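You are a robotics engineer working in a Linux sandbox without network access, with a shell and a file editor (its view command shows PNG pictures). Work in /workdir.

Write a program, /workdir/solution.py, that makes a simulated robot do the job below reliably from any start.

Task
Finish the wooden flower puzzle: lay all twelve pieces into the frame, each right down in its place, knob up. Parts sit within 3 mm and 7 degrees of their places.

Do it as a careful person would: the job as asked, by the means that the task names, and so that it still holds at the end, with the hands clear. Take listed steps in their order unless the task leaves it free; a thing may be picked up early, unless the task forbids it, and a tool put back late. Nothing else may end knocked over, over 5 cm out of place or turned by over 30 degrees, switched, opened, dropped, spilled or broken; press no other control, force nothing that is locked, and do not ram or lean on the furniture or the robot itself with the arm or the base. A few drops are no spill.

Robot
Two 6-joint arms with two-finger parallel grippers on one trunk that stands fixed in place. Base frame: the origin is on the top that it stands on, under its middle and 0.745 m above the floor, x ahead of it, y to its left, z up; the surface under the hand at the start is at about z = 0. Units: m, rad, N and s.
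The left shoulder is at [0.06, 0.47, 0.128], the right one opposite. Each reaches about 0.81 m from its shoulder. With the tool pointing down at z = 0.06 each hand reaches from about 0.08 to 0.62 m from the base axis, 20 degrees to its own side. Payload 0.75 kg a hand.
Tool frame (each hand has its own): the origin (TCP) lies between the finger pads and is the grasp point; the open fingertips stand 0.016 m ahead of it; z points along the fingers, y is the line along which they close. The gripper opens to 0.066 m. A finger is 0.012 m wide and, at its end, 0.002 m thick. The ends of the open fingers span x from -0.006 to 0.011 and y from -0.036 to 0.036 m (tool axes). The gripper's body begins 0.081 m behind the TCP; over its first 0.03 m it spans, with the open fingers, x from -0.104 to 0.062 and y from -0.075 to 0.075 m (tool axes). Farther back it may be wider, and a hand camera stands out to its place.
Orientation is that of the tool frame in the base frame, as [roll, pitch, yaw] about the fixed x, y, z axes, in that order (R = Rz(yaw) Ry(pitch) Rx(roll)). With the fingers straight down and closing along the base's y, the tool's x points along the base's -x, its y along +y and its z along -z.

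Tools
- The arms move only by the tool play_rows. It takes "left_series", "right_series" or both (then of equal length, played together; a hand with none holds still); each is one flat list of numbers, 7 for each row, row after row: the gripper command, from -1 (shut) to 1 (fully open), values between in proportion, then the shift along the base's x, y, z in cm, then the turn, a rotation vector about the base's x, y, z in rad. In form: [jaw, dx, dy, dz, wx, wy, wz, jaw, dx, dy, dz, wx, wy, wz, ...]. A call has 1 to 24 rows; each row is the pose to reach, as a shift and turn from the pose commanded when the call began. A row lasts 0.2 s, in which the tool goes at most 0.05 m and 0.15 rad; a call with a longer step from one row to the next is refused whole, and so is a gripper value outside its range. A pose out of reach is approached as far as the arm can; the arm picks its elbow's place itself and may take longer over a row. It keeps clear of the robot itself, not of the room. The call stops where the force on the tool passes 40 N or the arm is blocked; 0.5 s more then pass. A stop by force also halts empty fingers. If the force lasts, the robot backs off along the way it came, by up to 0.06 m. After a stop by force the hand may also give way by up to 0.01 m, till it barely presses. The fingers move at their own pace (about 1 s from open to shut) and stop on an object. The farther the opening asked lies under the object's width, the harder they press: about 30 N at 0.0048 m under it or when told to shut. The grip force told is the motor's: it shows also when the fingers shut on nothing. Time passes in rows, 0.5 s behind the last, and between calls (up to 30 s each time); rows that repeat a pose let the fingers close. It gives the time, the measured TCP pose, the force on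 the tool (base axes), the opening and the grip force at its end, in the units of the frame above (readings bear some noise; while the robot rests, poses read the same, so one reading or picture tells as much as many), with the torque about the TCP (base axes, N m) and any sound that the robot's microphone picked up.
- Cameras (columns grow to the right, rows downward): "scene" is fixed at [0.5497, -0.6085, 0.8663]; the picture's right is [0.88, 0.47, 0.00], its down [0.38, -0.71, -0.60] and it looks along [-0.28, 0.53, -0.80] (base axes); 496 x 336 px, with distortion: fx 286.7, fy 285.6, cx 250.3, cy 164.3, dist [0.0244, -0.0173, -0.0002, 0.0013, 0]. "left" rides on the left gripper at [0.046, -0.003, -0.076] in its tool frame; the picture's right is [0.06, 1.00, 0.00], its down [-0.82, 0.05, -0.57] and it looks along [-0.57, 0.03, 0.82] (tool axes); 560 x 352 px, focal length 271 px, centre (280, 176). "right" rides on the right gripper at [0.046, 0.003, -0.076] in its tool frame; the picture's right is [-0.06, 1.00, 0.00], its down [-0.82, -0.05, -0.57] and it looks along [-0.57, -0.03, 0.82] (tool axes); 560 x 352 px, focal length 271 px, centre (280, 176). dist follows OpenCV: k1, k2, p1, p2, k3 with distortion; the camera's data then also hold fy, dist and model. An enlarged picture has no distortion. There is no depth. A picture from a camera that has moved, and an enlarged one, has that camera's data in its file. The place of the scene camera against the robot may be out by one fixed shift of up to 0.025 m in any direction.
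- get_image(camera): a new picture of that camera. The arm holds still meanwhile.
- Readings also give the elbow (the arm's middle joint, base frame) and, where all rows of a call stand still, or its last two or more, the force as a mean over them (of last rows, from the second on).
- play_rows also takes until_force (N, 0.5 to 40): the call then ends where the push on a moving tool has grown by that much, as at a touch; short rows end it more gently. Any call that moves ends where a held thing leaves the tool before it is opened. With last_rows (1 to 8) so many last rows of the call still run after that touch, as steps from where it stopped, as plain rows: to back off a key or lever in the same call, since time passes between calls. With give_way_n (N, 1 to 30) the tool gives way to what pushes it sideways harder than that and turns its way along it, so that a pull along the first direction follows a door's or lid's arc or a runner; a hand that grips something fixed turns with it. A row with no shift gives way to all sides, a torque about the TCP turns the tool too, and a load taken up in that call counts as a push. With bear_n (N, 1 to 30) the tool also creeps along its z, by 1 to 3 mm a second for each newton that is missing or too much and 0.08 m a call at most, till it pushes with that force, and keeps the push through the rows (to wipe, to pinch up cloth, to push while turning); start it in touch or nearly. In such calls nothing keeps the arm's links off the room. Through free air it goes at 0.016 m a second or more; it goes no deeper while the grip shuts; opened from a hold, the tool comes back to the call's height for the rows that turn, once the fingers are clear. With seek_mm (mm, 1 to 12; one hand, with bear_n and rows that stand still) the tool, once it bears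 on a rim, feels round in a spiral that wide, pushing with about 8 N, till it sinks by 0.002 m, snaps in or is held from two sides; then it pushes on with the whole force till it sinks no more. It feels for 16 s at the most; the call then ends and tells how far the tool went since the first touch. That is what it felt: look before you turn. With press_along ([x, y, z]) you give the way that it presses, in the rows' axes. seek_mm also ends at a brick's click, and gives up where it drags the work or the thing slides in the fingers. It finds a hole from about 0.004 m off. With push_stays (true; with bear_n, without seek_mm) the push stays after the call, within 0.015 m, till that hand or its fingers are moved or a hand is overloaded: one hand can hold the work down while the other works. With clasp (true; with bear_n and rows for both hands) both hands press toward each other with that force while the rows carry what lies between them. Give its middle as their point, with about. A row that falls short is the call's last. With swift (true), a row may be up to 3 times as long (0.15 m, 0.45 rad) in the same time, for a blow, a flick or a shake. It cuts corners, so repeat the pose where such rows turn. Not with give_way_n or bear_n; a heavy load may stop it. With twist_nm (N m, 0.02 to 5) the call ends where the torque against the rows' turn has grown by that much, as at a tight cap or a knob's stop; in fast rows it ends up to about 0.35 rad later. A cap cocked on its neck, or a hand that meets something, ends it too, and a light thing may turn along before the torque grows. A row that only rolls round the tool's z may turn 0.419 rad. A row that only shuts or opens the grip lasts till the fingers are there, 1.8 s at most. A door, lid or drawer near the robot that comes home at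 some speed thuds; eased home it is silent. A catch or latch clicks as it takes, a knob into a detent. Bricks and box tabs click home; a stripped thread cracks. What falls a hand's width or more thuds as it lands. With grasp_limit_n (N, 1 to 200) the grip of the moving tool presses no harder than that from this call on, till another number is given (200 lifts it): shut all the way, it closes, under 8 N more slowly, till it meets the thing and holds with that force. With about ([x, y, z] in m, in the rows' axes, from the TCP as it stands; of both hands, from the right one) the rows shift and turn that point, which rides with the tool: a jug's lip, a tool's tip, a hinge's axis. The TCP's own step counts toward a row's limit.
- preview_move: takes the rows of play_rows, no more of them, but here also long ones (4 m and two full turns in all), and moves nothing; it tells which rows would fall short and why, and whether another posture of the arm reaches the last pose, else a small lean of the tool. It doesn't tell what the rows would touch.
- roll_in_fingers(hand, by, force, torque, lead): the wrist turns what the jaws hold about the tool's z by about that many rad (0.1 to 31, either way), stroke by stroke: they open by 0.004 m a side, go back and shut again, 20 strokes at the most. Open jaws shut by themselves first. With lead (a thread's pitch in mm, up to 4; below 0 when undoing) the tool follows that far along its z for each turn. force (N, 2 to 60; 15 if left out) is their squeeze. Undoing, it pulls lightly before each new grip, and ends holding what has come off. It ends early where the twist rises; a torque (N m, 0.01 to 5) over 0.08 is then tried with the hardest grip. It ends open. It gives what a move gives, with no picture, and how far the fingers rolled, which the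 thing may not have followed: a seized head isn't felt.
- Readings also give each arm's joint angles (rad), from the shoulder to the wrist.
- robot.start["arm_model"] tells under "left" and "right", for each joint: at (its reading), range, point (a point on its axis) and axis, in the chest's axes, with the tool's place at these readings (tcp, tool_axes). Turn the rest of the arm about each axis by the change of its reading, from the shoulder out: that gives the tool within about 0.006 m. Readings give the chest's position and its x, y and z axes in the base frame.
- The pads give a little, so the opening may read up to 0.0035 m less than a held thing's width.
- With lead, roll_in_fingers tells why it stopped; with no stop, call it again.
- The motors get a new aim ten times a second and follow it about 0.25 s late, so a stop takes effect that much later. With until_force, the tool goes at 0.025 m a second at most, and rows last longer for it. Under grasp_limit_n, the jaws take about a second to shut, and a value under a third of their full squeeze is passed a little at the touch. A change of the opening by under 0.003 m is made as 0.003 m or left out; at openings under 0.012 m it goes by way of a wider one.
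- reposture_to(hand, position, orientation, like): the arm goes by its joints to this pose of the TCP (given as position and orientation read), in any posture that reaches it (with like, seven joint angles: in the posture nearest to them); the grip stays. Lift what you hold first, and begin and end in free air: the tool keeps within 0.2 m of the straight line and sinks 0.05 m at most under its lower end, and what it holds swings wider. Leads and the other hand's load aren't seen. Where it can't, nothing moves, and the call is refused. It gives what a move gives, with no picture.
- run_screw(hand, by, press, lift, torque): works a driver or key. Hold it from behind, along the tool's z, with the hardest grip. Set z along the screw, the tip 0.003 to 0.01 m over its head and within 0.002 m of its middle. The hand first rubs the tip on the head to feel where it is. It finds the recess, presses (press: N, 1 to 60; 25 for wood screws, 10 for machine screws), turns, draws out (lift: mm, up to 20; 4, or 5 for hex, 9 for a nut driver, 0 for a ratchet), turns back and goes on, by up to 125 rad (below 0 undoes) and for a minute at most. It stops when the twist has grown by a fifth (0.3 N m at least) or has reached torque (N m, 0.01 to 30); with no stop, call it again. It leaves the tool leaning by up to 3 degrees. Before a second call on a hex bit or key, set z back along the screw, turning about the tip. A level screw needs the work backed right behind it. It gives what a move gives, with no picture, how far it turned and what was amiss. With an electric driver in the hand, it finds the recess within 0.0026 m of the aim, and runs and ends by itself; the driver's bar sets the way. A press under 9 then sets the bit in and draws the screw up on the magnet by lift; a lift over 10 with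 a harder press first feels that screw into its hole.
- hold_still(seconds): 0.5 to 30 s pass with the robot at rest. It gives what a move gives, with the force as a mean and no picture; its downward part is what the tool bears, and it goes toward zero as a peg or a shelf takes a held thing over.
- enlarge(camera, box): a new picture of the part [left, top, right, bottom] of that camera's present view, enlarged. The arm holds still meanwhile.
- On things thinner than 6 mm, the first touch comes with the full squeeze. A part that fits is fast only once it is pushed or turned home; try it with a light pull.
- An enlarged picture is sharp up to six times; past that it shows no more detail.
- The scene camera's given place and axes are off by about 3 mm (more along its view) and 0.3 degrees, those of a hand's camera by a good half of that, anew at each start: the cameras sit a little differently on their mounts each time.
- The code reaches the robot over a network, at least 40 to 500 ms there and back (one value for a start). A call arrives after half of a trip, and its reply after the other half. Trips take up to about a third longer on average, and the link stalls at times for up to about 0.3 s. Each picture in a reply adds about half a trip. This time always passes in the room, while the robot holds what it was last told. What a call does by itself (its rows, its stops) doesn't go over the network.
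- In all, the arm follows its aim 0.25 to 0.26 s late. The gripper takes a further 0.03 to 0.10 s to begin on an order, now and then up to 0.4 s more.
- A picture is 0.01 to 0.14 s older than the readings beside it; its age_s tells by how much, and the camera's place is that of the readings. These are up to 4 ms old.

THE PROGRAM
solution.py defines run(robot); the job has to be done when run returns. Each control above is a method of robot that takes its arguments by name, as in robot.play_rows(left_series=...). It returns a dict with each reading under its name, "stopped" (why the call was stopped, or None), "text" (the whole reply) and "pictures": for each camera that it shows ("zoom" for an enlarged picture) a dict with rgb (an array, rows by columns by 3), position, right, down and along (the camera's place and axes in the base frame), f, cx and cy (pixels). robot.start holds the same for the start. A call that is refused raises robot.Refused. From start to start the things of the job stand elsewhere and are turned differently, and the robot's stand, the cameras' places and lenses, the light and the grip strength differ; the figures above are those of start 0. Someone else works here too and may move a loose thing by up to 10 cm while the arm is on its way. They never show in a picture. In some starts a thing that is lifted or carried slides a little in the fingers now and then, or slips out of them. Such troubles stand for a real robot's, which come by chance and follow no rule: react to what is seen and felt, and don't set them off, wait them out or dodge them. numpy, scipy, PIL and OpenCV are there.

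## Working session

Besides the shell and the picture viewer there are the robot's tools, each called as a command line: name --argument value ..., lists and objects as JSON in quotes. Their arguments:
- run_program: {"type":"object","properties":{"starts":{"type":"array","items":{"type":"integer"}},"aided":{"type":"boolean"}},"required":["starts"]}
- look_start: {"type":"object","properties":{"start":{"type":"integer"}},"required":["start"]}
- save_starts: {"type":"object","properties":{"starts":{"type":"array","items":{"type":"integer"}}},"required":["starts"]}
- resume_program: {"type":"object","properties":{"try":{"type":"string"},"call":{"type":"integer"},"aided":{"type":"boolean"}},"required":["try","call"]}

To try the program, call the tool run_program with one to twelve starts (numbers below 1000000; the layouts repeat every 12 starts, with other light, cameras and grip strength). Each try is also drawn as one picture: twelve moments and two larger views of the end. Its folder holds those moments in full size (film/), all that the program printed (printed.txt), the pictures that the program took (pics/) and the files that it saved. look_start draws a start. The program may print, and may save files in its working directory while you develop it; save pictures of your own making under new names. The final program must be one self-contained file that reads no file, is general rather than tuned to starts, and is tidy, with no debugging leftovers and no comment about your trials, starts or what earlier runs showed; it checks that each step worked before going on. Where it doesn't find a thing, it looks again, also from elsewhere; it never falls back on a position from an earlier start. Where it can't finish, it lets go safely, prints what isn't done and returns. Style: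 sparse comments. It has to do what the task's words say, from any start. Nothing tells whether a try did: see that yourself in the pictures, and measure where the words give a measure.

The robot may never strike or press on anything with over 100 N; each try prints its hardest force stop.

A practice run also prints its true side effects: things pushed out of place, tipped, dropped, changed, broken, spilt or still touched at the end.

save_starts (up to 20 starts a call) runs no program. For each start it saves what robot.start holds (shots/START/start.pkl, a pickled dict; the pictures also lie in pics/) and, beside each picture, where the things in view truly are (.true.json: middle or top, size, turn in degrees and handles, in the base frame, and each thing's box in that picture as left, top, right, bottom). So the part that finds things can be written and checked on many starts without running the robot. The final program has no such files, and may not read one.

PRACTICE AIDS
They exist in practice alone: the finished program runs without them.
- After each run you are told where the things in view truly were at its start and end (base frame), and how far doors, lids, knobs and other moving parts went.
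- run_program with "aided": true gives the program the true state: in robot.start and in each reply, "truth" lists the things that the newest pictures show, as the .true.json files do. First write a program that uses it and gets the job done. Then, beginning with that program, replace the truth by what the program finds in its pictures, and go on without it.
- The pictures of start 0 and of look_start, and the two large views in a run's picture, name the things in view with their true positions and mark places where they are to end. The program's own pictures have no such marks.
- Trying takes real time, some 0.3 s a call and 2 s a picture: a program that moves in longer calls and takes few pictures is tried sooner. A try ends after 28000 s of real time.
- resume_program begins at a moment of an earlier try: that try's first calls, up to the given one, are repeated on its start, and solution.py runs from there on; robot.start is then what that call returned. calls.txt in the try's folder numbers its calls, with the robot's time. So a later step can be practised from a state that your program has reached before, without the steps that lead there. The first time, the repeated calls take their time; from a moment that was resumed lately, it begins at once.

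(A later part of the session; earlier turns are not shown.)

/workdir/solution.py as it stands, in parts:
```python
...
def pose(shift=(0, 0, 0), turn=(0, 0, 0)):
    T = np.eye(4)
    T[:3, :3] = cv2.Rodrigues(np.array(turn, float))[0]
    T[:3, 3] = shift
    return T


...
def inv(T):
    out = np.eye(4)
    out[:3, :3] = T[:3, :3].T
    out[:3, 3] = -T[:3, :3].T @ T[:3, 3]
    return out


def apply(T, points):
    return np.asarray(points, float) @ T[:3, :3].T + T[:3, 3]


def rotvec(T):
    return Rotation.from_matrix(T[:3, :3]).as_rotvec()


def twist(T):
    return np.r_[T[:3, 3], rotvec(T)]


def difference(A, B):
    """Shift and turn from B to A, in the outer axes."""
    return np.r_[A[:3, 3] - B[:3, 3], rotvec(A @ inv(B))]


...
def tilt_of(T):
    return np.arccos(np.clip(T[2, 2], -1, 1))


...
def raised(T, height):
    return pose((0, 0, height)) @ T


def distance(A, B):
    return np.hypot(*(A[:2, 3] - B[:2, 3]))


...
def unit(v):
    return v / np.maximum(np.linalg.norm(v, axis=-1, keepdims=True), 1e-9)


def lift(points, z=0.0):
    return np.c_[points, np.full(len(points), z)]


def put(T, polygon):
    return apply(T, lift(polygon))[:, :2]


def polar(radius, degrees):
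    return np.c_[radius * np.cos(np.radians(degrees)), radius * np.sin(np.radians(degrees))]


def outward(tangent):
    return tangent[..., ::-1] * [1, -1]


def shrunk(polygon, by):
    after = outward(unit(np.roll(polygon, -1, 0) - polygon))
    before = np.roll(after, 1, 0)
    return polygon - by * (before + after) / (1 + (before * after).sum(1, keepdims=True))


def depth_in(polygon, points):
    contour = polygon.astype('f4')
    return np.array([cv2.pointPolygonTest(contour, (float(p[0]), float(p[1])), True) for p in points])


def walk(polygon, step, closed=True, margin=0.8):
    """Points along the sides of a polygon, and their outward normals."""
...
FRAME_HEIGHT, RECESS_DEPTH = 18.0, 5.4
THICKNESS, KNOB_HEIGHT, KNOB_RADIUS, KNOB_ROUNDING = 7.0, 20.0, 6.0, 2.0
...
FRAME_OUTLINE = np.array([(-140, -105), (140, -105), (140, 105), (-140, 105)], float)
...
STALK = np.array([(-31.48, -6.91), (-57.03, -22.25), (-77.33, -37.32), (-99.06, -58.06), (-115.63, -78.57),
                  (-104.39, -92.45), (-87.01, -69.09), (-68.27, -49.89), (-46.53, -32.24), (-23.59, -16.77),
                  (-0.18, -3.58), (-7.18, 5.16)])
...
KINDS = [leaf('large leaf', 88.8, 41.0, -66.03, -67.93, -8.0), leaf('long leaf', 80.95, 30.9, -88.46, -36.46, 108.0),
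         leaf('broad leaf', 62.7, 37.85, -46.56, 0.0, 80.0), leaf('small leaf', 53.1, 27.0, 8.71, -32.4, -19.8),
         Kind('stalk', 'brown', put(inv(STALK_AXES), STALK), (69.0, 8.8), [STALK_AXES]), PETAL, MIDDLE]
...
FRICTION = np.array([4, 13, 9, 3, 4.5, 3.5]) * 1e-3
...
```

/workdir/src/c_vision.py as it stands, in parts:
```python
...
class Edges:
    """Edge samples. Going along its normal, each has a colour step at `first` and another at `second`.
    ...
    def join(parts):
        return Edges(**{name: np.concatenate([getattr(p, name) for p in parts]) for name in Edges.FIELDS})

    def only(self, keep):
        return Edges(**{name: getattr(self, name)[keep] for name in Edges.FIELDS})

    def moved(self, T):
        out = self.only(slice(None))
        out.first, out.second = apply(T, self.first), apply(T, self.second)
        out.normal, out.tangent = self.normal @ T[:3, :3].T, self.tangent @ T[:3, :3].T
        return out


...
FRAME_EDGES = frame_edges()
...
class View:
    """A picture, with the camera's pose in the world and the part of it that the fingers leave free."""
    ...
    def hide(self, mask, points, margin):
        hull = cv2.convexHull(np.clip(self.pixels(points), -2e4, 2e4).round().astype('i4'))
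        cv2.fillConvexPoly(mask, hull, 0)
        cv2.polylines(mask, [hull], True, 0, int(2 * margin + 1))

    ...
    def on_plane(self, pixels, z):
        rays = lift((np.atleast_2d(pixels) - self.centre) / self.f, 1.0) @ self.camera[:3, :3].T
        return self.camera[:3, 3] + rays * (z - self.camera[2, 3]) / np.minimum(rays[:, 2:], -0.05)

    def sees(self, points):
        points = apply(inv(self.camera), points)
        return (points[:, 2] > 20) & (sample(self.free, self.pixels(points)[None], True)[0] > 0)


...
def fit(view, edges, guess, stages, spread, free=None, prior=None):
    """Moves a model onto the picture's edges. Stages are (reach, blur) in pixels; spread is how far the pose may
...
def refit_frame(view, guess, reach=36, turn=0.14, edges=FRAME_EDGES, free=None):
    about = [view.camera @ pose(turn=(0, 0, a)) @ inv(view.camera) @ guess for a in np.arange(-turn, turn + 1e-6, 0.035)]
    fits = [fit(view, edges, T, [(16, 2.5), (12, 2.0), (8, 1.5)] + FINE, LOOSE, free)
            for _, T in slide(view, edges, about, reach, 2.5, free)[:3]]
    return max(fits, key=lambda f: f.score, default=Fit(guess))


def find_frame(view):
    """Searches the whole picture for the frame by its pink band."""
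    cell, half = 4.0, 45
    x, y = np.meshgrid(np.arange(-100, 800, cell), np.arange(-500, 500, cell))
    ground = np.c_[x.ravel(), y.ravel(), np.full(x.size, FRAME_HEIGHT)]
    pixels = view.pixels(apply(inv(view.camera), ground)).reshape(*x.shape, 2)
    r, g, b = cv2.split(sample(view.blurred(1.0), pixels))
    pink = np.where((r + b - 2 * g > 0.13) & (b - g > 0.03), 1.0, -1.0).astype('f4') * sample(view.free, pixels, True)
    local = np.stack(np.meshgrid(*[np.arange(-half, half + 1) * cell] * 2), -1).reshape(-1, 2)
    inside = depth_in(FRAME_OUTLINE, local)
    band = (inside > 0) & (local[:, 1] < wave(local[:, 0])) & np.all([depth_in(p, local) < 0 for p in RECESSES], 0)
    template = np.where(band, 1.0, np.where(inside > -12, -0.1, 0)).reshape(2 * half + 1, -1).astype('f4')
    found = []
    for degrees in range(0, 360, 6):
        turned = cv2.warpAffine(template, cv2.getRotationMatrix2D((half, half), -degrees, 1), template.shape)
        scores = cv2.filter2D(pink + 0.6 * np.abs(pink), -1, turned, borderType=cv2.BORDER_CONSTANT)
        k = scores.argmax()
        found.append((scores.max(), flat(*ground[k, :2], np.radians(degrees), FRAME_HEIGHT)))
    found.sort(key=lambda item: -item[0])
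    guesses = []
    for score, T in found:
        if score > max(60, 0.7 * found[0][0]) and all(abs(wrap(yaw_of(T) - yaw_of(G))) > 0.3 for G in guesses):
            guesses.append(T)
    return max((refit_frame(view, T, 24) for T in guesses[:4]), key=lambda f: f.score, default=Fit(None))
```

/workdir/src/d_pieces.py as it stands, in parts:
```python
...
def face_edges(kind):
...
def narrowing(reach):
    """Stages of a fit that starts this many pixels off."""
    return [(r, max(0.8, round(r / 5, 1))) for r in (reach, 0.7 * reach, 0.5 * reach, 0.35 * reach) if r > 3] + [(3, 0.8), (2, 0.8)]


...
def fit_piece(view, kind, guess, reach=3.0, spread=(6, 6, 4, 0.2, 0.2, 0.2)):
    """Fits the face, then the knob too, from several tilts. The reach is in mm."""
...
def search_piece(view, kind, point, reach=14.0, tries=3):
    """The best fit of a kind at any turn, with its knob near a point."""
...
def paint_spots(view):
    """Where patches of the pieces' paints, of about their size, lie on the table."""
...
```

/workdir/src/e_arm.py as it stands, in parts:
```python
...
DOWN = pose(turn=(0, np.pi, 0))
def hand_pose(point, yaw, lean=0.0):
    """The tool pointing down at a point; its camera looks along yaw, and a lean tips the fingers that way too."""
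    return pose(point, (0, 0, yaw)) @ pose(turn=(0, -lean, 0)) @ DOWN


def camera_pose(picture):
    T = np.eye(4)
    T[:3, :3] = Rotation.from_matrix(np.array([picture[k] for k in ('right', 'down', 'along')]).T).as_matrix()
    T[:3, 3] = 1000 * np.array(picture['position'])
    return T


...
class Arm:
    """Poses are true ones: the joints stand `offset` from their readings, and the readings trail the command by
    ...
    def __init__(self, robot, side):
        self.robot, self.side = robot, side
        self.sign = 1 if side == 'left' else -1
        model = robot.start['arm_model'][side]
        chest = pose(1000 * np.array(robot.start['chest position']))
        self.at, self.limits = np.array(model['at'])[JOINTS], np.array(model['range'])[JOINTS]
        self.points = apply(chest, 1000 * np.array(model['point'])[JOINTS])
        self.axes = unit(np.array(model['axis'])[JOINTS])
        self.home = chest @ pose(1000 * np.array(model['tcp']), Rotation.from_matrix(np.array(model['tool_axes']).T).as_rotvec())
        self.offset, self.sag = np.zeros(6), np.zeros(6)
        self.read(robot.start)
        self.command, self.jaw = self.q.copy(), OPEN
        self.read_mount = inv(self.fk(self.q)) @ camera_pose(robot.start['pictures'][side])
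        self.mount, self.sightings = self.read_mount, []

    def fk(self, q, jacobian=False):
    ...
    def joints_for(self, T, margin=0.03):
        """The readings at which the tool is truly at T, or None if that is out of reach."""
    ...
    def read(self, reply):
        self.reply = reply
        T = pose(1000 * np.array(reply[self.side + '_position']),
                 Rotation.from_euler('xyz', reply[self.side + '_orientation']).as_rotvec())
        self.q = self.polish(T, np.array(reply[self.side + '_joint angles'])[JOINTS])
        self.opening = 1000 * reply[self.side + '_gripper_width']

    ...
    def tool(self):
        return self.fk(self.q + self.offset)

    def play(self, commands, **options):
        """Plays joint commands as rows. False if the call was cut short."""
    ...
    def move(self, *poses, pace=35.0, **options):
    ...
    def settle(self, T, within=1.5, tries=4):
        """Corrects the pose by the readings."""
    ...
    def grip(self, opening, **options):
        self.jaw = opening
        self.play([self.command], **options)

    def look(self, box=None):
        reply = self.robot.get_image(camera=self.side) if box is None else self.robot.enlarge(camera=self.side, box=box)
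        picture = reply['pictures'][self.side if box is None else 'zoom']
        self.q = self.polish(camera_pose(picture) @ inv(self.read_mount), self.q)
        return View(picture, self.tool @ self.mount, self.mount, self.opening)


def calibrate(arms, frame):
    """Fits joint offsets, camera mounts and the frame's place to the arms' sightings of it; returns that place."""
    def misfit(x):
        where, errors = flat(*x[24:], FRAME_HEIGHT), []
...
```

```bash
cd /workdir && cat > src/f_scene.py <<'EOF'
# ---------------------------------------------------------------- what lies where


class Piece:
    """A loose piece; trust says how well it was seen."""

    def __init__(self, kind, T, trust):
        self.kind, self.T, self.trust, self.failures = kind, T, trust, 0


class Slot:
    """A place in the frame; filled is the pose, in frame axes, of the piece seen seated in it."""

    def __init__(self, kind, place):
        self.kind, self.place, self.filled = kind, place, None


def knob_points(margin=0.0):
    ring = polar(KNOB_RADIUS + margin, np.arange(0, 360, 45))
    return np.r_[lift(ring), lift(ring, KNOB_HEIGHT)]


def body_points(kind, margin=0.0):
    outline = shrunk(kind.outline, -margin)
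    return np.r_[lift(outline), lift(outline, -THICKNESS)]


def trust_in(found, kind):
    """A fit's score, less for a piece that shows only in part."""
    whole = len(EDGES[kind](np.array([0, 0, 300.0])).first)
    return found.score * min(1.0, 0.15 + found.count / whole)


def box_round(view, points, margin=0.0):
    """A box for enlarge that takes in these points, at most sixfold."""
    pixels = np.clip(view.pixels(apply(inv(view.camera), points)), 0, (560, 352))
    low, high = pixels.min(0) - margin, pixels.max(0) + margin
    half = np.array([280, 176]) * np.clip(((high - low) / (560, 352)).max(), 1 / 6, 1)
    middle = np.clip((low + high) / 2, half, (560, 352) - half)
    return [int(v) for v in np.r_[middle - half, middle + half].round()]


class Scene:
    def __init__(self):
        self.frame, self.loose = None, []
        self.slots = [Slot(kind, place) for kind in KINDS for place in kind.places]

    def filled(self):
        return [slot for slot in self.slots if slot.filled is not None]

    def edges(self):
        """The frame's edges that still show, and the lines on the pieces in it."""
        keep = np.ones(len(FRAME_EDGES.first), bool)
        for slot in self.filled():
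            keep &= depth_in(put(slot.filled, slot.kind.outline), FRAME_EDGES.first) < -2.5
        return Edges.join([FRAME_EDGES.only(keep)] + [face_edges(s.kind).moved(s.filled) for s in self.filled()])

    def free(self, view, others=()):
        """The picture without the knobs in the frame and without the other pieces, given as (kind, pose)."""
        free, to_camera = view.free.copy(), inv(view.camera)
        for slot in self.filled():
            view.hide(free, apply(to_camera @ self.frame @ slot.filled, knob_points(1)), 0)
        for kind, T in list(others) + [(p.kind, p.T) for p in self.loose if p.T[2, 3] > FRAME_HEIGHT]:
            for points in (body_points(kind, 1), knob_points(1)):
                view.hide(free, apply(to_camera @ T, points), 0)
        return free

    def track(self, view, reach=3.0, others=(), spread=(1, 1, 1, 0.004, 0.004, 0.006), guess=None):
        """Fits the frame near where it is expected. The reach is in mm."""
        scale = view.f / (view.camera[2, 3] - FRAME_HEIGHT)
        guess = self.frame if guess is None else guess
        return fit(view, self.edges(), guess, narrowing(reach * scale), spread, self.free(view, others))

    def over_frame(self, point):
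        return depth_in(FRAME_OUTLINE, apply(inv(self.frame), [point]))[0] > 0

    def note(self, kind, found):
        """Adds a sighting of a loose piece, in place of weaker ones at that spot."""
        trust = trust_in(found, kind)
        rivals = [p for p in self.loose if distance(p.T, found.T) < (40 if p.kind is kind is STALK else 22)]
        if any(distance(self.frame @ slot.filled, found.T) < 15 for slot in self.filled()):
            return
        if all(p.trust < trust for p in rivals):
            self.loose = [p for p in self.loose if p not in rivals] + [Piece(kind, found.T, trust)]

    def spot_pieces(self, view):
        for paint, point in paint_spots(view):
            if not (-50 < point[0] < 650 and abs(point[1]) < 680 and np.linalg.norm(point - view.camera[:3, 3]) < 520):
                continue
            if self.over_frame(point):
                point = view.on_plane(view.pixels(apply(inv(view.camera), point)), FRAME_HEIGHT + 4)[0]
            if any(np.hypot(*(point - (self.frame @ s.filled)[:3, 3])[:2]) < 0.5 * s.kind.radius for s in self.filled()):
                continue
            fits = [(search_piece(view, kind, point, 0.6 * kind.radius, 2), kind) for kind in KINDS if kind.paint == paint]
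            found, kind = max(fits, key=lambda item: trust_in(*item))
            if trust_in(found, kind) > 0.3:
                self.note(kind, found)

    def leads(self, kind):
        """The best sightings of a kind, as many as there are places left for it."""
        wanted = sum(slot.kind is kind and slot.filled is None for slot in self.slots)
        return sorted((p for p in self.loose if p.kind is kind), key=lambda p: -p.trust)[:wanted]


# ---------------------------------------------------------------- choosing a grasp

PAD = np.array([2.5, 0, 8.0])
GRIP_HEIGHT, PICK_OPENING, RELEASE_OPENING, TRAVEL_HEIGHT = 13.0, 36.0, 24.0, 95.0
GRASPS = [(turn, lean) for turn in np.radians(np.arange(0, 360, 15)) for lean in (0, 0.12, -0.12, 0.24, -0.24, 0.36, -0.36)]


def grasp_pose(turn, lean):
    """The tool in the axes of the piece that it holds."""
    return hand_pose((0, 0, GRIP_HEIGHT), turn, lean) @ pose(-PAD)


def aloft(T):
    return raised(T, TRAVEL_HEIGHT - T[2, 3])


def strain(arm, T):
    """A cost for working at a tool pose that grows toward the arm's limits."""
    cost = 0.0
    for q in (arm.joints_for(T, 0.05), arm.joints_for(aloft(T), 0.05)):
        if q is None:
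            return np.inf
        room = np.minimum(q - arm.limits[:, 0], arm.limits[:, 1] - q)
        cost += 4 * max(0, 0.9 - q[2]) ** 2 + 20 * (np.maximum(0.2 - room, 0) ** 2).sum()
    return cost + 2 * tilt_of(T @ DOWN) ** 2


def crowding(T, opening, obstacles):
    """How deep points (x, y, z, radius) come into the room that the fingers need."""
    if not len(obstacles):
        return 0.0
    x, y, z = apply(inv(T), obstacles[:, :3]).T
    up, radius = 18.5 - z, obstacles[:, 3]
    depth = np.minimum(9 + 0.2 * up + radius - np.abs(x - PAD[0]), opening / 2 + 5 + 0.55 * up + radius - np.abs(y))
    return np.minimum(depth, up).max(initial=0)


EOF
cat > src/g_job.py <<'EOF'
# ---------------------------------------------------------------- the job


class Setback(Exception):
    """A step did not work out."""


class Job:
    def __init__(self, robot):
        self.arms = [Arm(robot, 'right'), Arm(robot, 'left')]
        self.scene, self.active = Scene(), None

    # ------------------------------------------------------------ getting about

    def park(self, arm):
        self.go(arm, hand_pose((280, arm.sign * 400, 220), 0))

    def use(self, arm):
        if self.active not in (None, arm):
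            self.park(self.active)
        self.active = arm

    def go(self, arm, T):
        """Goes to a tool pose by way of the travelling height."""
        here = arm.tool
        near = distance(here, T) < 12 and np.linalg.norm(rotvec(T @ inv(here))) < 0.2
        way = [] if near else [aloft(S) for S in (here, T) if S[2, 3] < TRAVEL_HEIGHT - 10]
        if not arm.move(*[S for S in way if arm.joints_for(S, 0.0) is not None], T):
            raise Setback('the arm did not get there')

    def view_pose(self, arm, point, height, turn=0.0, ahead=10.0):
        """A pose in reach from which the camera sees a point beside the fingers."""
        radial = np.arctan2(*(point[:2] - arm.points[1, :2])[::-1])
        for back in (0, 30, 60, 100, 150):
            for yaw, lean in ((radial + turn, 0), (radial, 0), (radial, 0.2), (radial, -0.2), (radial, 0.35)):
                along = np.array([np.cos(yaw), np.sin(yaw)])
                T = hand_pose((*(point[:2] + along * (ahead - back - lean * (height - point[2]))), height), yaw, lean)
                if arm.joints_for(T, 0.08) is not None:
                    return T
        raise Setback('that spot is out of reach')

    # ------------------------------------------------------------ looking round

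    def search_frame(self, arm):
        """Returns a view that shows the frame, and its fit."""
        for x, y, yaw in ((350, 90, -1.57), (300, 60, -0.6), (380, 170, -1.2), (250, 80, -1.0), (330, 30, -2.0), (300, 200, -1.3)):
            T = hand_pose((x, arm.sign * y, 240), arm.sign * yaw, 0.1)
            if arm.joints_for(T) is None:
                continue
            self.go(arm, T)
            for box in (None, [130, 0, 430, 189]):
                view = arm.look(box)
                edges = self.scene.edges()
                found = find_frame(view, edges)
                if found.score < 0.45 and self.scene.frame is not None:
                    found = refit_frame(view, self.scene.frame, 40 * view.zoom, edges=edges)
                if found.score > 0.45 and found.count > 200:
                    return view, found
        raise Setback('the frame was not found')

    def calibrate(self, arm):
        scene = self.scene
        self.use(arm)
        view, found = self.search_frame(arm)
        arm.sightings.append((arm.q, inv(found.T) @ view.camera))
        scene.frame = calibrate(self.arms, found.T if scene.frame is None else scene.frame)
        way = scene.frame[:2, 3] - arm.points[1, :2]
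        spot = scene.frame[:2, 3] - unit(way) * max(20, np.linalg.norm(way) - 490)
        for turn, height, aside in ((1.3, 130, 0), (2.5, 100, 30), (0, 90, -30), (-1.3, 150, -20), (-2.5, 110, 20),
                                    (0.7, 170, 10), (-0.7, 100, 0), (-1.9, 160, 0), (1.9, 160, 0)):
            T = hand_pose((*(spot + aside * outward(unit(way))), height), np.arctan2(way[1], way[0]) - arm.sign * turn)
            if len(arm.sightings) < 6 and arm.joints_for(T) is not None:
                self.go(arm, T)
                view = arm.look()
                found = refit_frame(view, scene.frame)
                if found.score > 0.45 and found.count > 120:
                    arm.sightings.append((arm.q, inv(found.T) @ view.camera))
                    scene.frame = calibrate(self.arms, scene.frame)

    def survey(self, arm, turn=0.0):
        self.use(arm)
        for x, y in ((220, 170), (380, 170), (460, 300), (370, 330), (330, 480), (200, 300)):
            T = hand_pose((x, arm.sign * y, 240), turn, -0.1)
            if arm.joints_for(T) is not None:
                self.go(arm, T)
                self.scene.spot_pieces(arm.look())

    def inspect(self, arm, piece):
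        """Measures a piece from close by."""
        kind = piece.kind
        for turn in (0.0, 1.0, -1.0):
            self.go(arm, self.view_pose(arm, piece.T[:3, 3], TRAVEL_HEIGHT, turn))
            view = arm.look()
            found = search_piece(view, kind, piece.T[:3, 3], 25)
            if found.score > 0.3:
                found = self.close_up(arm, view, kind, found.T)
            if found.score > 0.42:
                piece.T, piece.trust = found.T, 1.0
                return
        self.scene.loose.remove(piece)
        raise Setback('the piece is not where it was')

    def close_up(self, arm, view, kind, T):
        view = arm.look(box_round(view, apply(T, np.r_[body_points(kind, 5), knob_points()])))
        found = fit_piece(view, kind, T)
        return found if found.score > 0.5 else max(found, search_piece(view, kind, T[:3, 3], 8), key=lambda f: f.score)

    # ------------------------------------------------------------ planning

    def obstacles(self, but=None):
        scene = self.scene
        knobs = [p.T for p in scene.loose if p is not but and p.trust > 0.45] + [scene.frame @ s.filled for s in scene.filled()]
        rim = apply(scene.frame, lift(walk(FRAME_OUTLINE, 8)[0]))
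        return np.array([(*apply(T, (0, 0, KNOB_HEIGHT)), KNOB_RADIUS) for T in knobs] + [(*p, 0) for p in rim])

    def costs(self, arm, T, opening, but=None):
        """The cost of each grasp of a piece that lies at T."""
        obstacles = self.obstacles(but)
        return np.array([strain(arm, T @ G) + 0.3 * crowding(T @ G, opening, obstacles) for G in (grasp_pose(*g) for g in GRASPS)])

    def slot_costs(self, arm, slot):
        costs = self.costs(arm, self.scene.frame @ slot.place, RELEASE_OPENING)
        for k, (turn, lean) in enumerate(GRASPS):
            eye = apply(slot.place @ grasp_pose(turn, lean), (35, 0, 0))
            costs[k] += 0.006 * max(0, 45 - depth_in(FRAME_OUTLINE, [eye])[0])
            costs[k] += 0.4 * np.cos(turn) ** 2 * (slot.kind is STALK)
        return costs

    # ------------------------------------------------------------ handling

    def pick(self, arm, piece, grasp):
        """Takes a piece by its knob; returns its pose in the tool's axes."""
        kind = piece.kind
        arm.jaw = PICK_OPENING
        self.go(arm, piece.T @ pose((0, 0, 32)) @ grasp)
        for height in (32, 0):
            target = piece.T @ pose((0, 0, height)) @ grasp
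            arm.move(raised(target, 3), pace=10)
            arm.settle(target, 3 if height else 1.5)
            view = arm.look(box_round(arm.sight(), apply(piece.T, np.r_[body_points(kind, 5), knob_points()])))
            found = fit_piece(view, kind, piece.T, 4.0 if height else 2.0, (3, 3, 2, 0.05, 0.05, 0.05))
            note('pick', height, round(found.score, 2), found.count, twist(inv(piece.T) @ found.T) * K, twist(inv(arm.tool) @ target) * K)
            if found.score < 0.35:
                raise Setback('the piece is not under the hand')
            piece.T = found.T
        arm.settle(piece.T @ grasp, 2.0)
        held = inv(arm.tool) @ piece.T
        arm.grip(0)
        note('grip', round(arm.opening, 1), arm.reply[arm.side + '_grasp_force'])
        if not 8 < arm.opening < 14:
            raise Setback('the fingers missed the knob')
        self.scene.loose.remove(piece)
        arm.move(piece.T @ pose((0, 0, 15)) @ grasp, aloft(piece.T @ grasp), pace=15)
        held[1, 3] = -held[1, 2] * GRIP_HEIGHT
        return self.measure_held(arm, kind, held)

    def measure_held(self, arm, kind, held):
        T = arm.tool @ held
        points = apply(T, lift(walk(shrunk(kind.outline, -4), 3)[0]))
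        sight = arm.sight()
        view = arm.look(box_round(sight, points[sight.sees(points)]))
        scale = view.f / 105
        found = fit(view, FACES[kind], arm.tool @ held, narrowing(3 * scale), (3, 3, 3, 0.06, 0.06, 0.1))
        new = inv(arm.tool) @ found.T
        note('held', round(found.score, 2), found.count, 'change', twist(new @ inv(held))[3:] * 1e3, 'knob', apply(new, (0, 0, GRIP_HEIGHT)), 'axis', new[:2, 2] * 1e3)
        if found.score < 0.3:
            raise Setback('the piece does not show in the fingers')
        return new

EOF
python - <<'EOF'
s=open('/workdir/src/c_vision.py').read()
s=s.replace("def find_frame(view):","def find_frame(view, edges=FRAME_EDGES):").replace("refit_frame(view, T, 24) for T","refit_frame(view, T, 24 * view.zoom, edges=edges) for T")
open('/workdir/src/c_vision.py','w').write(s)
s=open('/workdir/src/e_arm.py').read()
s=s.replace('''        return View(picture, self.tool @ self.mount, self.mount, self.opening)
''','''        return View(picture, self.tool @ self.mount, self.mount, self.opening)

    def sight(self):
        """The camera's whole field from here, without a picture."""
        return View(self.first_picture, self.tool @ self.mount, self.mount, self.opening)
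''')
s=s.replace("        self.read_mount = inv(self.fk(self.q)) @ camera_pose(robot.start['pictures'][side])\n","        self.first_picture = robot.start['pictures'][side]\n        self.read_mount = inv(self.fk(self.q)) @ camera_pose(self.first_picture)\n")
open('/workdir/src/e_arm.py','w').write(s)
EOF
cat > dev/hooks.py <<'EOF'


import pickle, traceback
np.set_printoptions(precision=1,suppress=True,linewidth=220)
K=np.array([1,1,1,1e3,1e3,1e3])
LOG=[];NOTES=open('notes.txt','w')
def note(*a): print(f'[{len(LOG)}]',*a,file=NOTES,flush=True)
_look=Arm.look
def look(self,box=None):
    import sys
    v=_look(self,box)
    LOG.append(dict(tag=sys._getframe(1).f_code.co_name,side=self.side,rgb=v.rgb,f=v.f,cx=v.centre[0]+.5,cy=v.centre[1]+.5,camera=v.camera,mount=self.mount,opening=self.opening,q=self.q.copy(),tool=self.tool))
    return v
Arm.look=look
EOF
cat > dev/x_ins1.py <<'EOF'
def insert(self,arm,slot,held):
    scene=self.scene;kind=slot.kind
    def target(h): return scene.frame@slot.place@pose((0,0,h))@inv(held)
    self.go(arm,target(40))
    held=self.measure_held(arm,kind,held)
    base=scene.frame
    for h in (40,12,10,10):
        arm.move(target(h),pace=10);arm.settle(target(h),.8)
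        v=arm.look();f=scene.track(v,4 if h==40 else 2,[(kind,arm.tool@held)],(3,3,2,.006,.006,.01))
        note('frame',h,round(f.score,2),f.count,difference(f.T@slot.place,scene.frame@slot.place)*K,'err',twist(inv(f.T@slot.place)@arm.tool@held)*K)
        if f.score>.35: scene.frame=f.T
    def err(): return twist(inv(scene.frame@slot.place)@arm.tool@held)*K
    f0=np.array(arm.reply[arm.side+'_wrist_force'])
    arm.play([arm.command]*3,bear_n=6)
    note('bear',err(),np.array(arm.reply[arm.side+'_wrist_force'])-f0,arm.reply['text'][:260].replace('\n',' '))
    if err()[2]>2:
        t=arm.reply['time']
        arm.play([arm.command]*3,bear_n=6,seek_mm=3,press_along=[0,0,-1])
        note('seek',err(),round(arm.reply['time']-t,1),np.array(arm.reply[arm.side+'_wrist_force'])-f0,arm.reply['text'][:260].replace('\n',' '))
    held2=self.measure_held(arm,kind,held)
    arm.command=arm.q+arm.sag
    arm.grip(RELEASE_OPENING)
    T=arm.tool@held2
    arm.move(raised(arm.tool,35),pace=10)
    self.go(arm,self.view_pose(arm,T[:3,3],90,0,15))
    v=arm.look();f=scene.track(v,4,[(kind,T)],(3,3,2,.006,.006,.01))
    if f.score>.35: scene.frame=f.T
    p=self.close_up(arm,v,kind,T)
    rel=inv(scene.frame)@p.T
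    note('RESULT',kind.name,round(f.score,2),round(p.score,2),twist(inv(slot.place)@rel)*K)
    slot.filled=rel
    scene.frame=base
def run(robot):
    job=Job(robot);scene=job.scene
    try:
        for a in job.arms: job.park(a)
        for a in job.arms: job.calibrate(a)
        for a in job.arms[::-1]: job.survey(a)
        note([(p.kind.name,round(p.trust,2),p.T[:2,3].round()) for p in scene.loose])
        for kind in KINDS:
            for piece in scene.leads(kind):
                arm=job.arms[int(piece.T[1,3]>scene.frame[1,3])]
                try:
                    job.use(arm);job.inspect(arm,piece)
                    c0=job.costs(arm,piece.T,PICK_OPENING,piece)
                    opts=[(c0+job.slot_costs(arm,s),s) for s in scene.slots if s.kind is kind and s.filled is None]
                    c,slot=min(opts,key=lambda o:o[0].min())
                    note('=====',kind.name,arm.side,c.min().round(2),np.degrees(GRASPS[c.argmin()]))
                    if c.min()>50: continue
                    held=job.pick(arm,piece,grasp_pose(*GRASPS[c.argmin()]))
                    insert(job,arm,slot,held)
                except Setback as e:
                    note('SETBACK',e);arm.grip(PICK_OPENING);arm.move(aloft(arm.tool))
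        job.park(job.active)
    finally:
        pickle.dump((None,scene.frame,LOG),open('log.pkl','wb'))
EOF
cat src/[a-g]_*.py dev/hooks.py dev/x_ins1.py > solution.py; python -c "import solution"; rm -f notes.txt
```

```text
(no output)
```

run_program --starts '[0]' --aided true

```text
start 0: the program ran to its end; ended at 881 s after 620 calls; force stops 0; side effects: none; picture: runs/012_start0/film.png
truly, at the start (base frame, m): puzzle frame middle [0.308, -0.021, 0.009], turned 162.0 degrees; yellow petal piece middle [0.463, 0.173, 0.022], turned 125.0 degrees; yellow petal piece middle [0.344, 0.272, 0.022], turned 84.0 degrees; yellow petal piece middle [0.192, 0.367, 0.019], turned -60.0 degrees; yellow petal piece middle [0.465, -0.424, 0.022], turned 158.0 degrees; yellow petal piece middle [0.354, -0.411, 0.022], turned 24.0 degrees; yellow petal piece middle [0.232, -0.272, 0.022], turned 174.0 degrees; orange middle piece middle [0.353, -0.3, 0.022], turned -80.0 degrees; large leaf piece middle [0.327, 0.386, 0.022], turned 124.0 degrees; long leaf piece middle [0.458, -0.295, 0.022], turned 151.0 degrees; broad leaf piece middle [0.202, -0.416, 0.018], turned -175.0 degrees; small leaf piece middle [0.253, 0.257, 0.022], turned -54.0 degrees; brown stalk piece middle [0.415, 0.319, 0.022], turned -80.0 degrees; puzzle pieces board middle [0.35, -0.333, 0.004], turned -92.0 degrees; puzzle parts board middle [0.333, 0.275, 0.004], turned -85.0 degrees
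truly, at the end (base frame, m): puzzle frame middle [0.307, -0.02, 0.009], turned 163.0 degrees; yellow petal piece middle [0.244, 0.002, 0.027], turned 75.0 degrees; yellow petal piece middle [0.204, 0.004, 0.031], turned 127.0 degrees; yellow petal piece middle [0.273, -0.019, 0.033], turned 26.0 degrees; yellow petal piece middle [0.254, -0.06, 0.03], turned -54.0 degrees; yellow petal piece middle [0.211, -0.064, 0.027], turned -116.0 degrees; yellow petal piece middle [0.187, -0.036, 0.031], turned -175.0 degrees; orange middle piece middle [0.231, -0.03, 0.031], turned 64.0 degrees; large leaf piece middle [0.351, 0.044, 0.027], turned 155.0 degrees; long leaf piece middle [0.403, -0.053, 0.027], turned -89.0 degrees; broad leaf piece middle [0.338, -0.06, 0.029], turned -124.0 degrees; small leaf piece middle [0.287, 0.03, 0.027], turned 142.0 degrees; brown stalk piece middle [0.375, 0.0, 0.027], turned -158.0 degrees; puzzle pieces board middle [0.35, -0.333, 0.004], turned -92.0 degrees; yellow t-shirt middle [0.305, -0.586, 0.028], its own corners (two of the hem, then the upper outer ends) [[0.242, -0.568, 0.002], [0.271, -0.655, 0.002], [0.301, -0.682, 0.001], [0.261, -0.504, 0.001]], the middle of its top edge [0.405, -0.607, 0.002], 20% lying open; puzzle parts board middle [0.334, 0.275, 0.004], turned -85.0 degrees
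```

```bash
cd /workdir && cut -c1-330 runs/012_start0/notes.txt | sed 's/np.float..//g; s/  */ /g' | head -75
```

```text
[24] [('small leaf', (0.68), array([250., 257.])), ('large leaf', (0.74), array([332., 379.])), ('petal', (0.66), array([461., 169.])), ('petal', (0.63), array([345., 267.])), ('stalk', (0.68), array([421., 315.])), ('petal', (0.68), array([194., 367.])), ('petal', np.f
[26] ===== large leaf left 0.0 [225. 0.]
[27] pick 32 0.69 135 [-0.1 0.1 -0.3 0.3 -1.4 -3.3] [-0.2 -0.9 1.9 -2.1 10.4 1.1]
[28] pick 0 0.65 118 [-0. -0.4 0.1 0.4 -0.9 2. ] [-0.7 -0.2 -0.5 -1.3 -3.1 4.9]
[28] grip 10.5 30.3
[29] held 0.68 67 change [20.5 -2.3 -5.9] knob [2.3 0.7 6.8] axis [ 4.5 18.8]
[30] held 0.61 66 change [4.9 2.4 1.2] knob [2.2 0.8 6.7] axis [ 2.1 23.7]
[31] frame 40 0.76 129 [ 0.4 0.1 -0.1 -0.7 -0.2 -1.8] err [-0.2 0.1 39.7 1.3 -0.3 1.8]
[32] frame 12 0.68 101 [-0.1 0.1 0.1 1.6 -1.9 0.8] err [ 0.6 -1.4 8. -0.2 -0.7 3.4]
[33] frame 10 0.64 101 [-0.1 -0.3 -0.1 -0. -0.2 -0. ] err [ 0.5 -0.6 9.1 -0.4 -1.8 1.3]
[34] frame 10 0.62 103 [0.2 0.1 0.2 0.5 0.2 0.4] err [-0.2 -0.7 9.7 -0.5 1.3 0.8]
[34] bear [-1.6 0.6 7.9 4.3 8.4 0.5] [-1.3 2.8 2.6] time: 140.2 left_position: [0.3631, 0.0405, 0.046] left_orientation: [3.103, 0.031, -2.834] left_wrist_force: [2.3, -3.1, 2.1] left_mean force: [2.11, -3.45, 1.05] left_ft_torque: [0.13, 0.0, 0.03] left_gripper_width: 0.0105 left_grasp_force: 30.0 left_joint a
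[34] seek [ 1.8 -0.2 -0.1 -0.2 -0.1 4.3] 17.1 [ 0.6 -1.4 4.4] time: 157.3 left_position: [0.3606, 0.0426, 0.038] left_orientation: [3.094, 0.028, -2.831] left_wrist_force: [4.2, -7.3, 3.9] left_mean force: [0.07, -0.37, 8.23] left_ft_torque: [0.18, 0.07, 0.01] left_gripper_width: 0.0105 left_grasp_force: 29.8 left_joint 
[35] held 0.63 66 change [26.5 13.5 -6.3] knob [2.1 0.9 5.3] axis [-11.1 50.2]
[37] RESULT large leaf 0.69 0.6 [-0.2 0.3 0.9 1.8 -2.1 10.8]
[39] ===== long leaf right 0.0 [0. 0.]
[40] pick 32 0.72 123 [ 0.3 0.3 0. -1.7 6.7 -0.3] [ 2.7 1. -2.7 11.5 2.8 7.6]
[41] pick 0 0.73 120 [-0.4 -0.3 0.5 -0.7 1.4 -0.2] [ 1.5 1.6 -0.1 3.9 2.1 -0.6]
[41] grip 10.0 29.6
[42] held 0.8 62 change [-12. 19.5 -1.3] knob [3.6 1.1 8. ] axis [-19.7 -10.1]
[43] held 0.77 63 change [10.6 -9. -2.2] knob [3.6 1.1 8.7] axis [-10.8 0.5]
[44] frame 40 0.73 175 [-0.7 1.8 0.1 -0.3 0.4 5.4] err [ 2.2 -0.9 36.4 0.3 0.7 -0.7]
[45] frame 12 0.72 160 [-0.1 -0.2 0.3 -0.3 0.4 -0.9] err [ 0.1 -2.3 10.1 -2.3 -3.2 -1.1]
[46] frame 10 0.74 160 [ 0.2 -0.2 -0.4 -0.2 0.6 -0.3] err [-0.1 -1.6 12.5 -0.2 -3.7 -0.8]
[47] frame 10 0.73 153 [-0.2 -0.1 0.1 -0.7 -0.7 -0.4] err [ 0.4 -1.8 9.5 -0.3 -3.7 -0.3]
[47] bear [-1.9 2.6 9.5 10.3 9.5 1.2] [-3.7 -3. 0.8] time: 212.0 left_position: [0.2832, 0.4081, 0.2279] left_orientation: [3.107, 0.016, 3.124] left_wrist_force: [0.6, -0.4, 0.5] left_mean force: [0.1, -0.14, 0.26] left_ft_torque: [0.0, 0.02, 0.02] left_gripper_width: 0.0235 left_grasp_force: 0.0 left_joint ang
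[47] seek [ 1.4 1.8 0. 27.1 28.8 6.1] 13.1 [-2.2 -2.7 0.8] time: 225.1 left_position: [0.2832, 0.4081, 0.2279] left_orientation: [3.109, 0.016, 3.124] left_wrist_force: [0.4, -0.3, -0.3] left_mean force: [0.38, -0.03, 0.16] left_ft_torque: [0.02, -0.01, -0.01] left_gripper_width: 0.0235 left_grasp_force: 0.0 left_join
[48] held 0.58 63 change [-49.5 20.9 7.7] knob [5.8 0.4 3.3] axis [-31.4 -49.1]
[50] RESULT long leaf 0.8 0.68 [ 0.7 -0.1 0.1 -4.6 0.6 3.7]
[52] ===== broad leaf right 0.03 [180. -6.9]
[53] pick 32 0.73 117 [ 0.1 -0.3 -0.6 2.6 0.5 -0.7] [-0.3 -0.2 1. 3.8 9.2 -1.8]
[54] pick 0 0.63 111 [-0.1 0.4 0.5 3. 1. -0. ] [ 1.1 -0.2 0.3 2. 0.1 3.1]
[54] grip 10.0 29.6
[55] held 0.62 57 change [ 3. -0.5 21. ] knob [4.3 1.4 7.7] axis [120.9 10.8]
[56] held 0.72 56 change [-13.4 12.9 -2. ] knob [4.3 1.3 7.2] axis [108.1 -2.7]
[57] frame 40 0.76 142 [-0.7 1.2 0.5 -0. 2.5 5.2] err [-2. 1.2 40.1 0.6 2.8 -4.1]
[58] frame 12 0.73 111 [-0. -0.2 -0. -1.4 0.5 0.3] err [-1.8 0.2 11.3 -2. 4.7 -1.9]
[59] frame 10 0.71 106 [ 0. 0.2 -0.1 -0.2 0.4 -0.9] err [-1. 0.6 8. 0.6 -2.4 3.5]
[60] frame 10 0.75 119 [-0.2 -0.3 0.1 0.6 -0.8 0.3] err [-4.2 1.2 9.3 2. 7.4 2.1]
[60] bear [-3. 1.2 6.2 3.9 11.7 2.5] [2.2 5.2 8.9] time: 269.1 left_position: [0.2832, 0.4081, 0.2279] left_orientation: [3.109, 0.016, 3.126] left_wrist_force: [-0.1, -0.5, 0.0] left_mean force: [0.11, 0.09, 0.1] left_ft_torque: [-0.02, -0.01, -0.02] left_gripper_width: 0.0235 left_grasp_force: 0.1 left_joint
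[60] seek [-3.5 0.8 2.4 -4.3 19. 7.6] 16.8 [2.3 8.2 3.5] time: 285.9 left_position: [0.2832, 0.4081, 0.2279] left_orientation: [3.109, 0.016, 3.126] left_wrist_force: [-0.6, -0.5, -1.2] left_mean force: [0.0, 0.01, -0.02] left_ft_torque: [-0.01, 0.03, -0.03] left_gripper_width: 0.0235 left_grasp_force: 0.1 left_join
[61] held 0.6 59 change [ 50.8 -89.3 47.4] knob [5.6 1.6 4.3] axis [195.1 54.6]
[63] RESULT broad leaf 0.75 0.49 [ -2.2 1.8 4.7 130. 93.9 -136.7]
[65] ===== small leaf left 0.0 [0. 0.]
[66] pick 32 0.64 88 [-0.2 -0.2 -0.2 19.2 -2.8 -0.8] [ 0.3 0.5 -0.2 -5.2 -0.9 5.3]
[67] pick 0 0.56 81 [ -0.2 0.1 0.4 -16.4 10.6 1. ] [-0.2 -0. -1.1 -3.5 3.7 6.8]
[67] grip 10.3 30.2
[68] held 0.77 40 change [-14.6 -12.7 0.6] knob [1.7 0.3 6.2] axis [-1.7 -1.8]
[69] held 0.72 41 change [0.5 5.2 1. ] knob [1.8 0.3 5.9] axis [-6.9 -1.3]
[70] frame 40 0.68 227 [-1. 0.9 0.1 0.5 -0.4 3.3] err [-0.7 -0. 37.9 -0.1 4. -2.9]
[71] frame 12 0.71 174 [ 0.1 -0.1 -0.2 -1. -0.1 -0.3] err [ 2.9 -0.9 11.7 -2.8 -8. -1.2]
[72] frame 10 0.68 177 [ 0.1 0.2 0.2 0.3 -0.1 -0.3] err [ 1.4 -0.1 9.9 1.5 1.3 3.3]
[73] frame 10 0.7 173 [-0. 0.2 -0.2 0.4 -0. -0.2] err [ 2.8 -0.9 10.4 -1.8 -6.4 -0. ]
[73] bear [-1.7 1.3 9.4 3.6 8.4 -0.7] [ 0.3 -3.2 3.1] time: 328.6 left_position: [0.2919, 0.0287, 0.0464] left_orientation: [-3.108, -0.002, -0.679] left_wrist_force: [-0.6, -0.4, 2.8] left_mean force: [-0.67, 0.72, 1.63] left_ft_torque: [0.03, 0.09, 0.06] left_gripper_width: 0.0103 left_grasp_force: 30.2 left_jo
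[73] seek [-1.9 1. -0.7 2.4 18.6 -4.4] 17.8 [-1.8 5.7 8.7] time: 346.4 left_position: [0.292, 0.0288, 0.0363] left_orientation: [-3.107, -0.012, -0.684] left_wrist_force: [-2.7, 8.5, 8.4] left_mean force: [0.09, 1.03, 8.23] left_ft_torque: [-0.11, 0.04, -0.11] left_gripper_width: 0.0105 left_grasp_force: 29.6 left_joi
[74] held 0.47 40 change [-72.3 -22.2 -1.7] knob [ 3.8 -1. 1. ] axis [ 15.2 -73.5]
[76] RESULT small leaf 0.57 0.38 [ 2.2 -0.8 6.7 -7.5 1.1 -3.6]
[78] ===== stalk left 0.09 [90. 6.9]
[79] pick 32 0.75 124 [ 0.2 0.3 -0.8 -14.3 -0.2 -1.6] [-1.6 1.8 0.5 -8.9 6.4 -4.3]
[80] pick 0 0.71 99 [ 0.1 -0. 0.2 -1.8 1.9 0.8] [ 0. -0.5 0.5 -1.4 2.8 -0.8]
[80] grip 10.3 29.5
[81] held 0.92 76 change [-10.4 7.6 -3.4] knob [ 2.8 -0.1 9.6] axis [-131.9 -13. ]
[82] held 0.82 75 change [-1.1 0.1 -0.6] knob [ 2.8 -0.2 9.6] axis [-132. -14.]
[83] frame 40 0.68 182 [-0.5 1.3 0.2 0.1 -0.8 2.3] err [ 0.7 1.3 39.5 1.4 -0.8 -1. ]
[84] frame 12 0.72 155 [-0.3 -0.1 0. -0.2 1.7 -0.2] err [ 1.4 -0.4 8.6 -0.4 -0.8 -1.8]
[85] frame 10 0.69 157 [ 0.1 0. 0. -0.8 -0.2 0. ] err [ 1. -0.6 10.1 -3. 0.6 -3.4]
[86] frame 10 0.71 160 [-0.1 0. 0.1 0.3 0.6 0.1] err [ 1.1 0.3 10.1 2. 0.3 -0.8]
[86] bear [-0.7 4.2 10.4 16.8 5.5 -0.8] [ 3.9 -3.8 3.9] time: 387.1 left_position: [0.3791, -0.0089, 0.0511] left_orientation: [3.121, 0.127, 1.908] left_wrist_force: [-0.3, 0.8, 2.6] left_mean force: [-0.48, 1.01, 0.83] left_ft_torque: [0.13, 0.02, -0.04] left_gripper_width: 0.0103 left_grasp_force: 29.8 left_join
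[86] seek [ 0. 0.2 -2. 41.6 10.5 6.1] 11.8 [-0.9 2.2 -0.6] time: 398.9 left_position: [0.3765, -0.0051, 0.0386] left_orientation: [3.116, 0.152, 1.911] left_wrist_force: [-5.1, 6.8, -1.9] left_mean force: [2.52, -2.9, 7.74] left_ft_torque: [-0.09, -0.18, 0.01] left_gripper_width: 0.01 left_grasp_force: 30.0 left_joint
[87] held 0.69 72 change [ 6.2 40.2 4.4] knob [2.1 0.2 7.8] axis [-171.7 -8.6]
[89] RESULT stalk 0.7 0.44 [ 2.9 -4.4 8.4 118.9 -51.5 -22.4]
[91] ===== petal left 0.15 [ 60. -13.8]
[92] pick 32 0.63 91 [-0.1 0.4 0.2 2.7 -1.3 -0.1] [ 0.4 1.2 1. -4.1 7.2 -3.7]
[93] pick 0 0.55 78 [-0.2 -0. 0.2 1.7 -4.4 -0.1] [ 1. 1.1 -1.9 -1.3 -2. 6.8]
[93] grip 10.5 30.4
```

View /workdir/runs/012_start0/film.png

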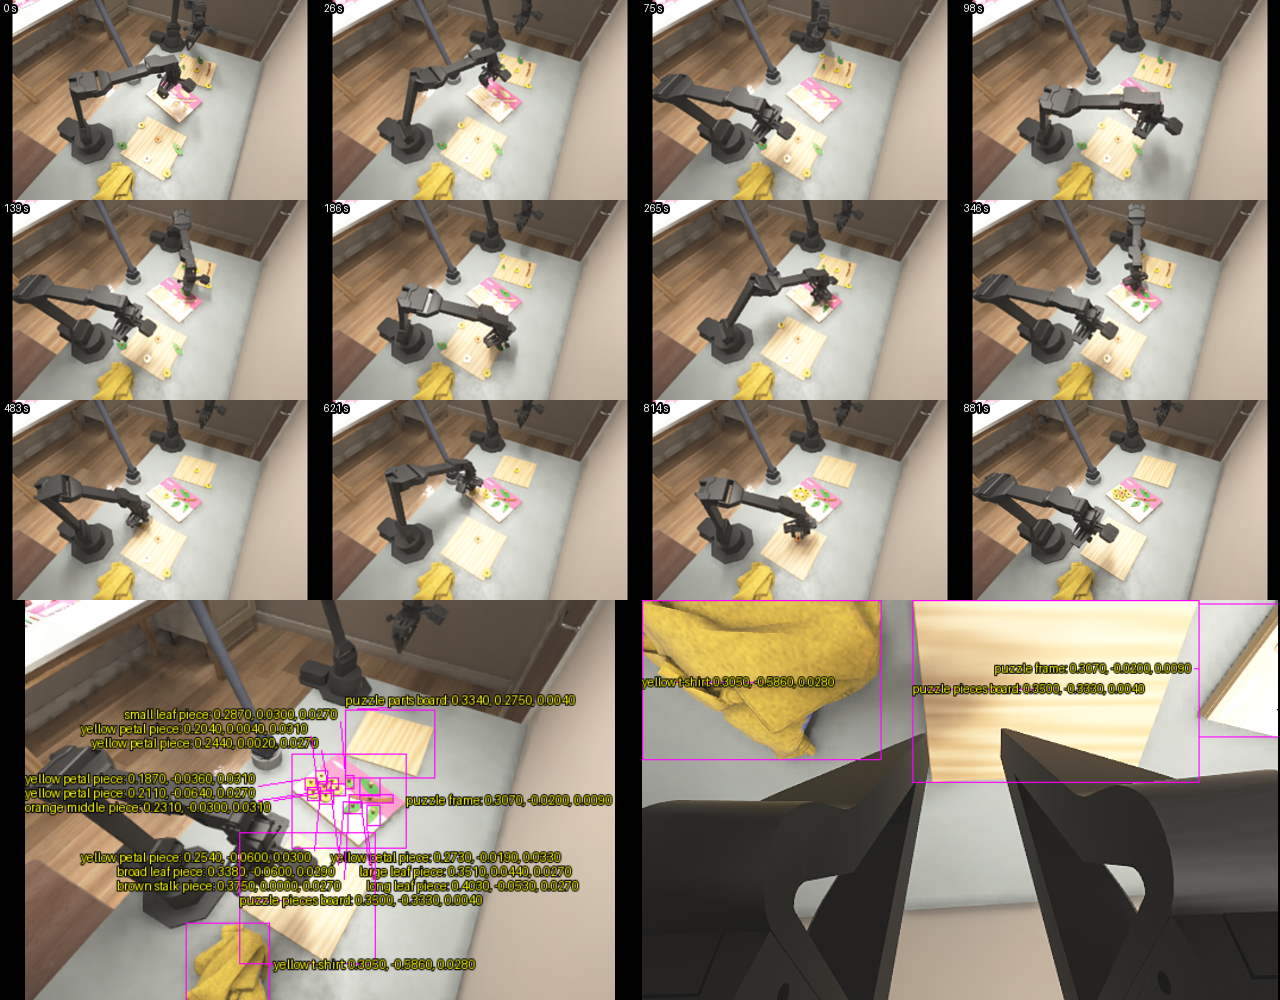

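```bash
cd /workdir && cat > dev/x_rep.py <<'EOF'
def run(robot):
    rng=np.random.default_rng(0);out=[]
    for side,p,yaw in (('right',(330,-30,110),1.0),('left',(260,40,110),-2.0)):
        a=Arm(robot,side)
        a.move(hand_pose(p,yaw));a.settle(hand_pose(p,yaw),1)
        q0=a.q.copy();c0=a.q+a.sag
        a.play([c0])
        for joints in ([0,2,5],[3,4],[1]):
          for amp,n in ((.012,1),(.03,1),(.03,4)):
            for rep in range(8):
                m=np.zeros(6);m[joints]=1
                d=m*(0 if rep<3 else rng.uniform(-.004,.004,6))
                far=c0-m*(amp+FRICTION);end=c0+d+m*FRICTION
                a.play([far,far]+[far+(end-far)*k/n for k in range(1,n+1)]+[end])
                q1=a.q.copy()
                a.play([end-m*FRICTION]*2)
                out.append((side,joints,amp,n,d,q1-q0,a.q-q0))
        a.move(hand_pose((280,a.sign*400,220),0))
    pickle.dump(out,open('rep.pkl','wb'))
EOF
cat src/[a-g]_*.py dev/hooks.py dev/x_rep.py > solution.py; python -c "import solution"; rm -f notes.txt
```

```text
(no output)
```

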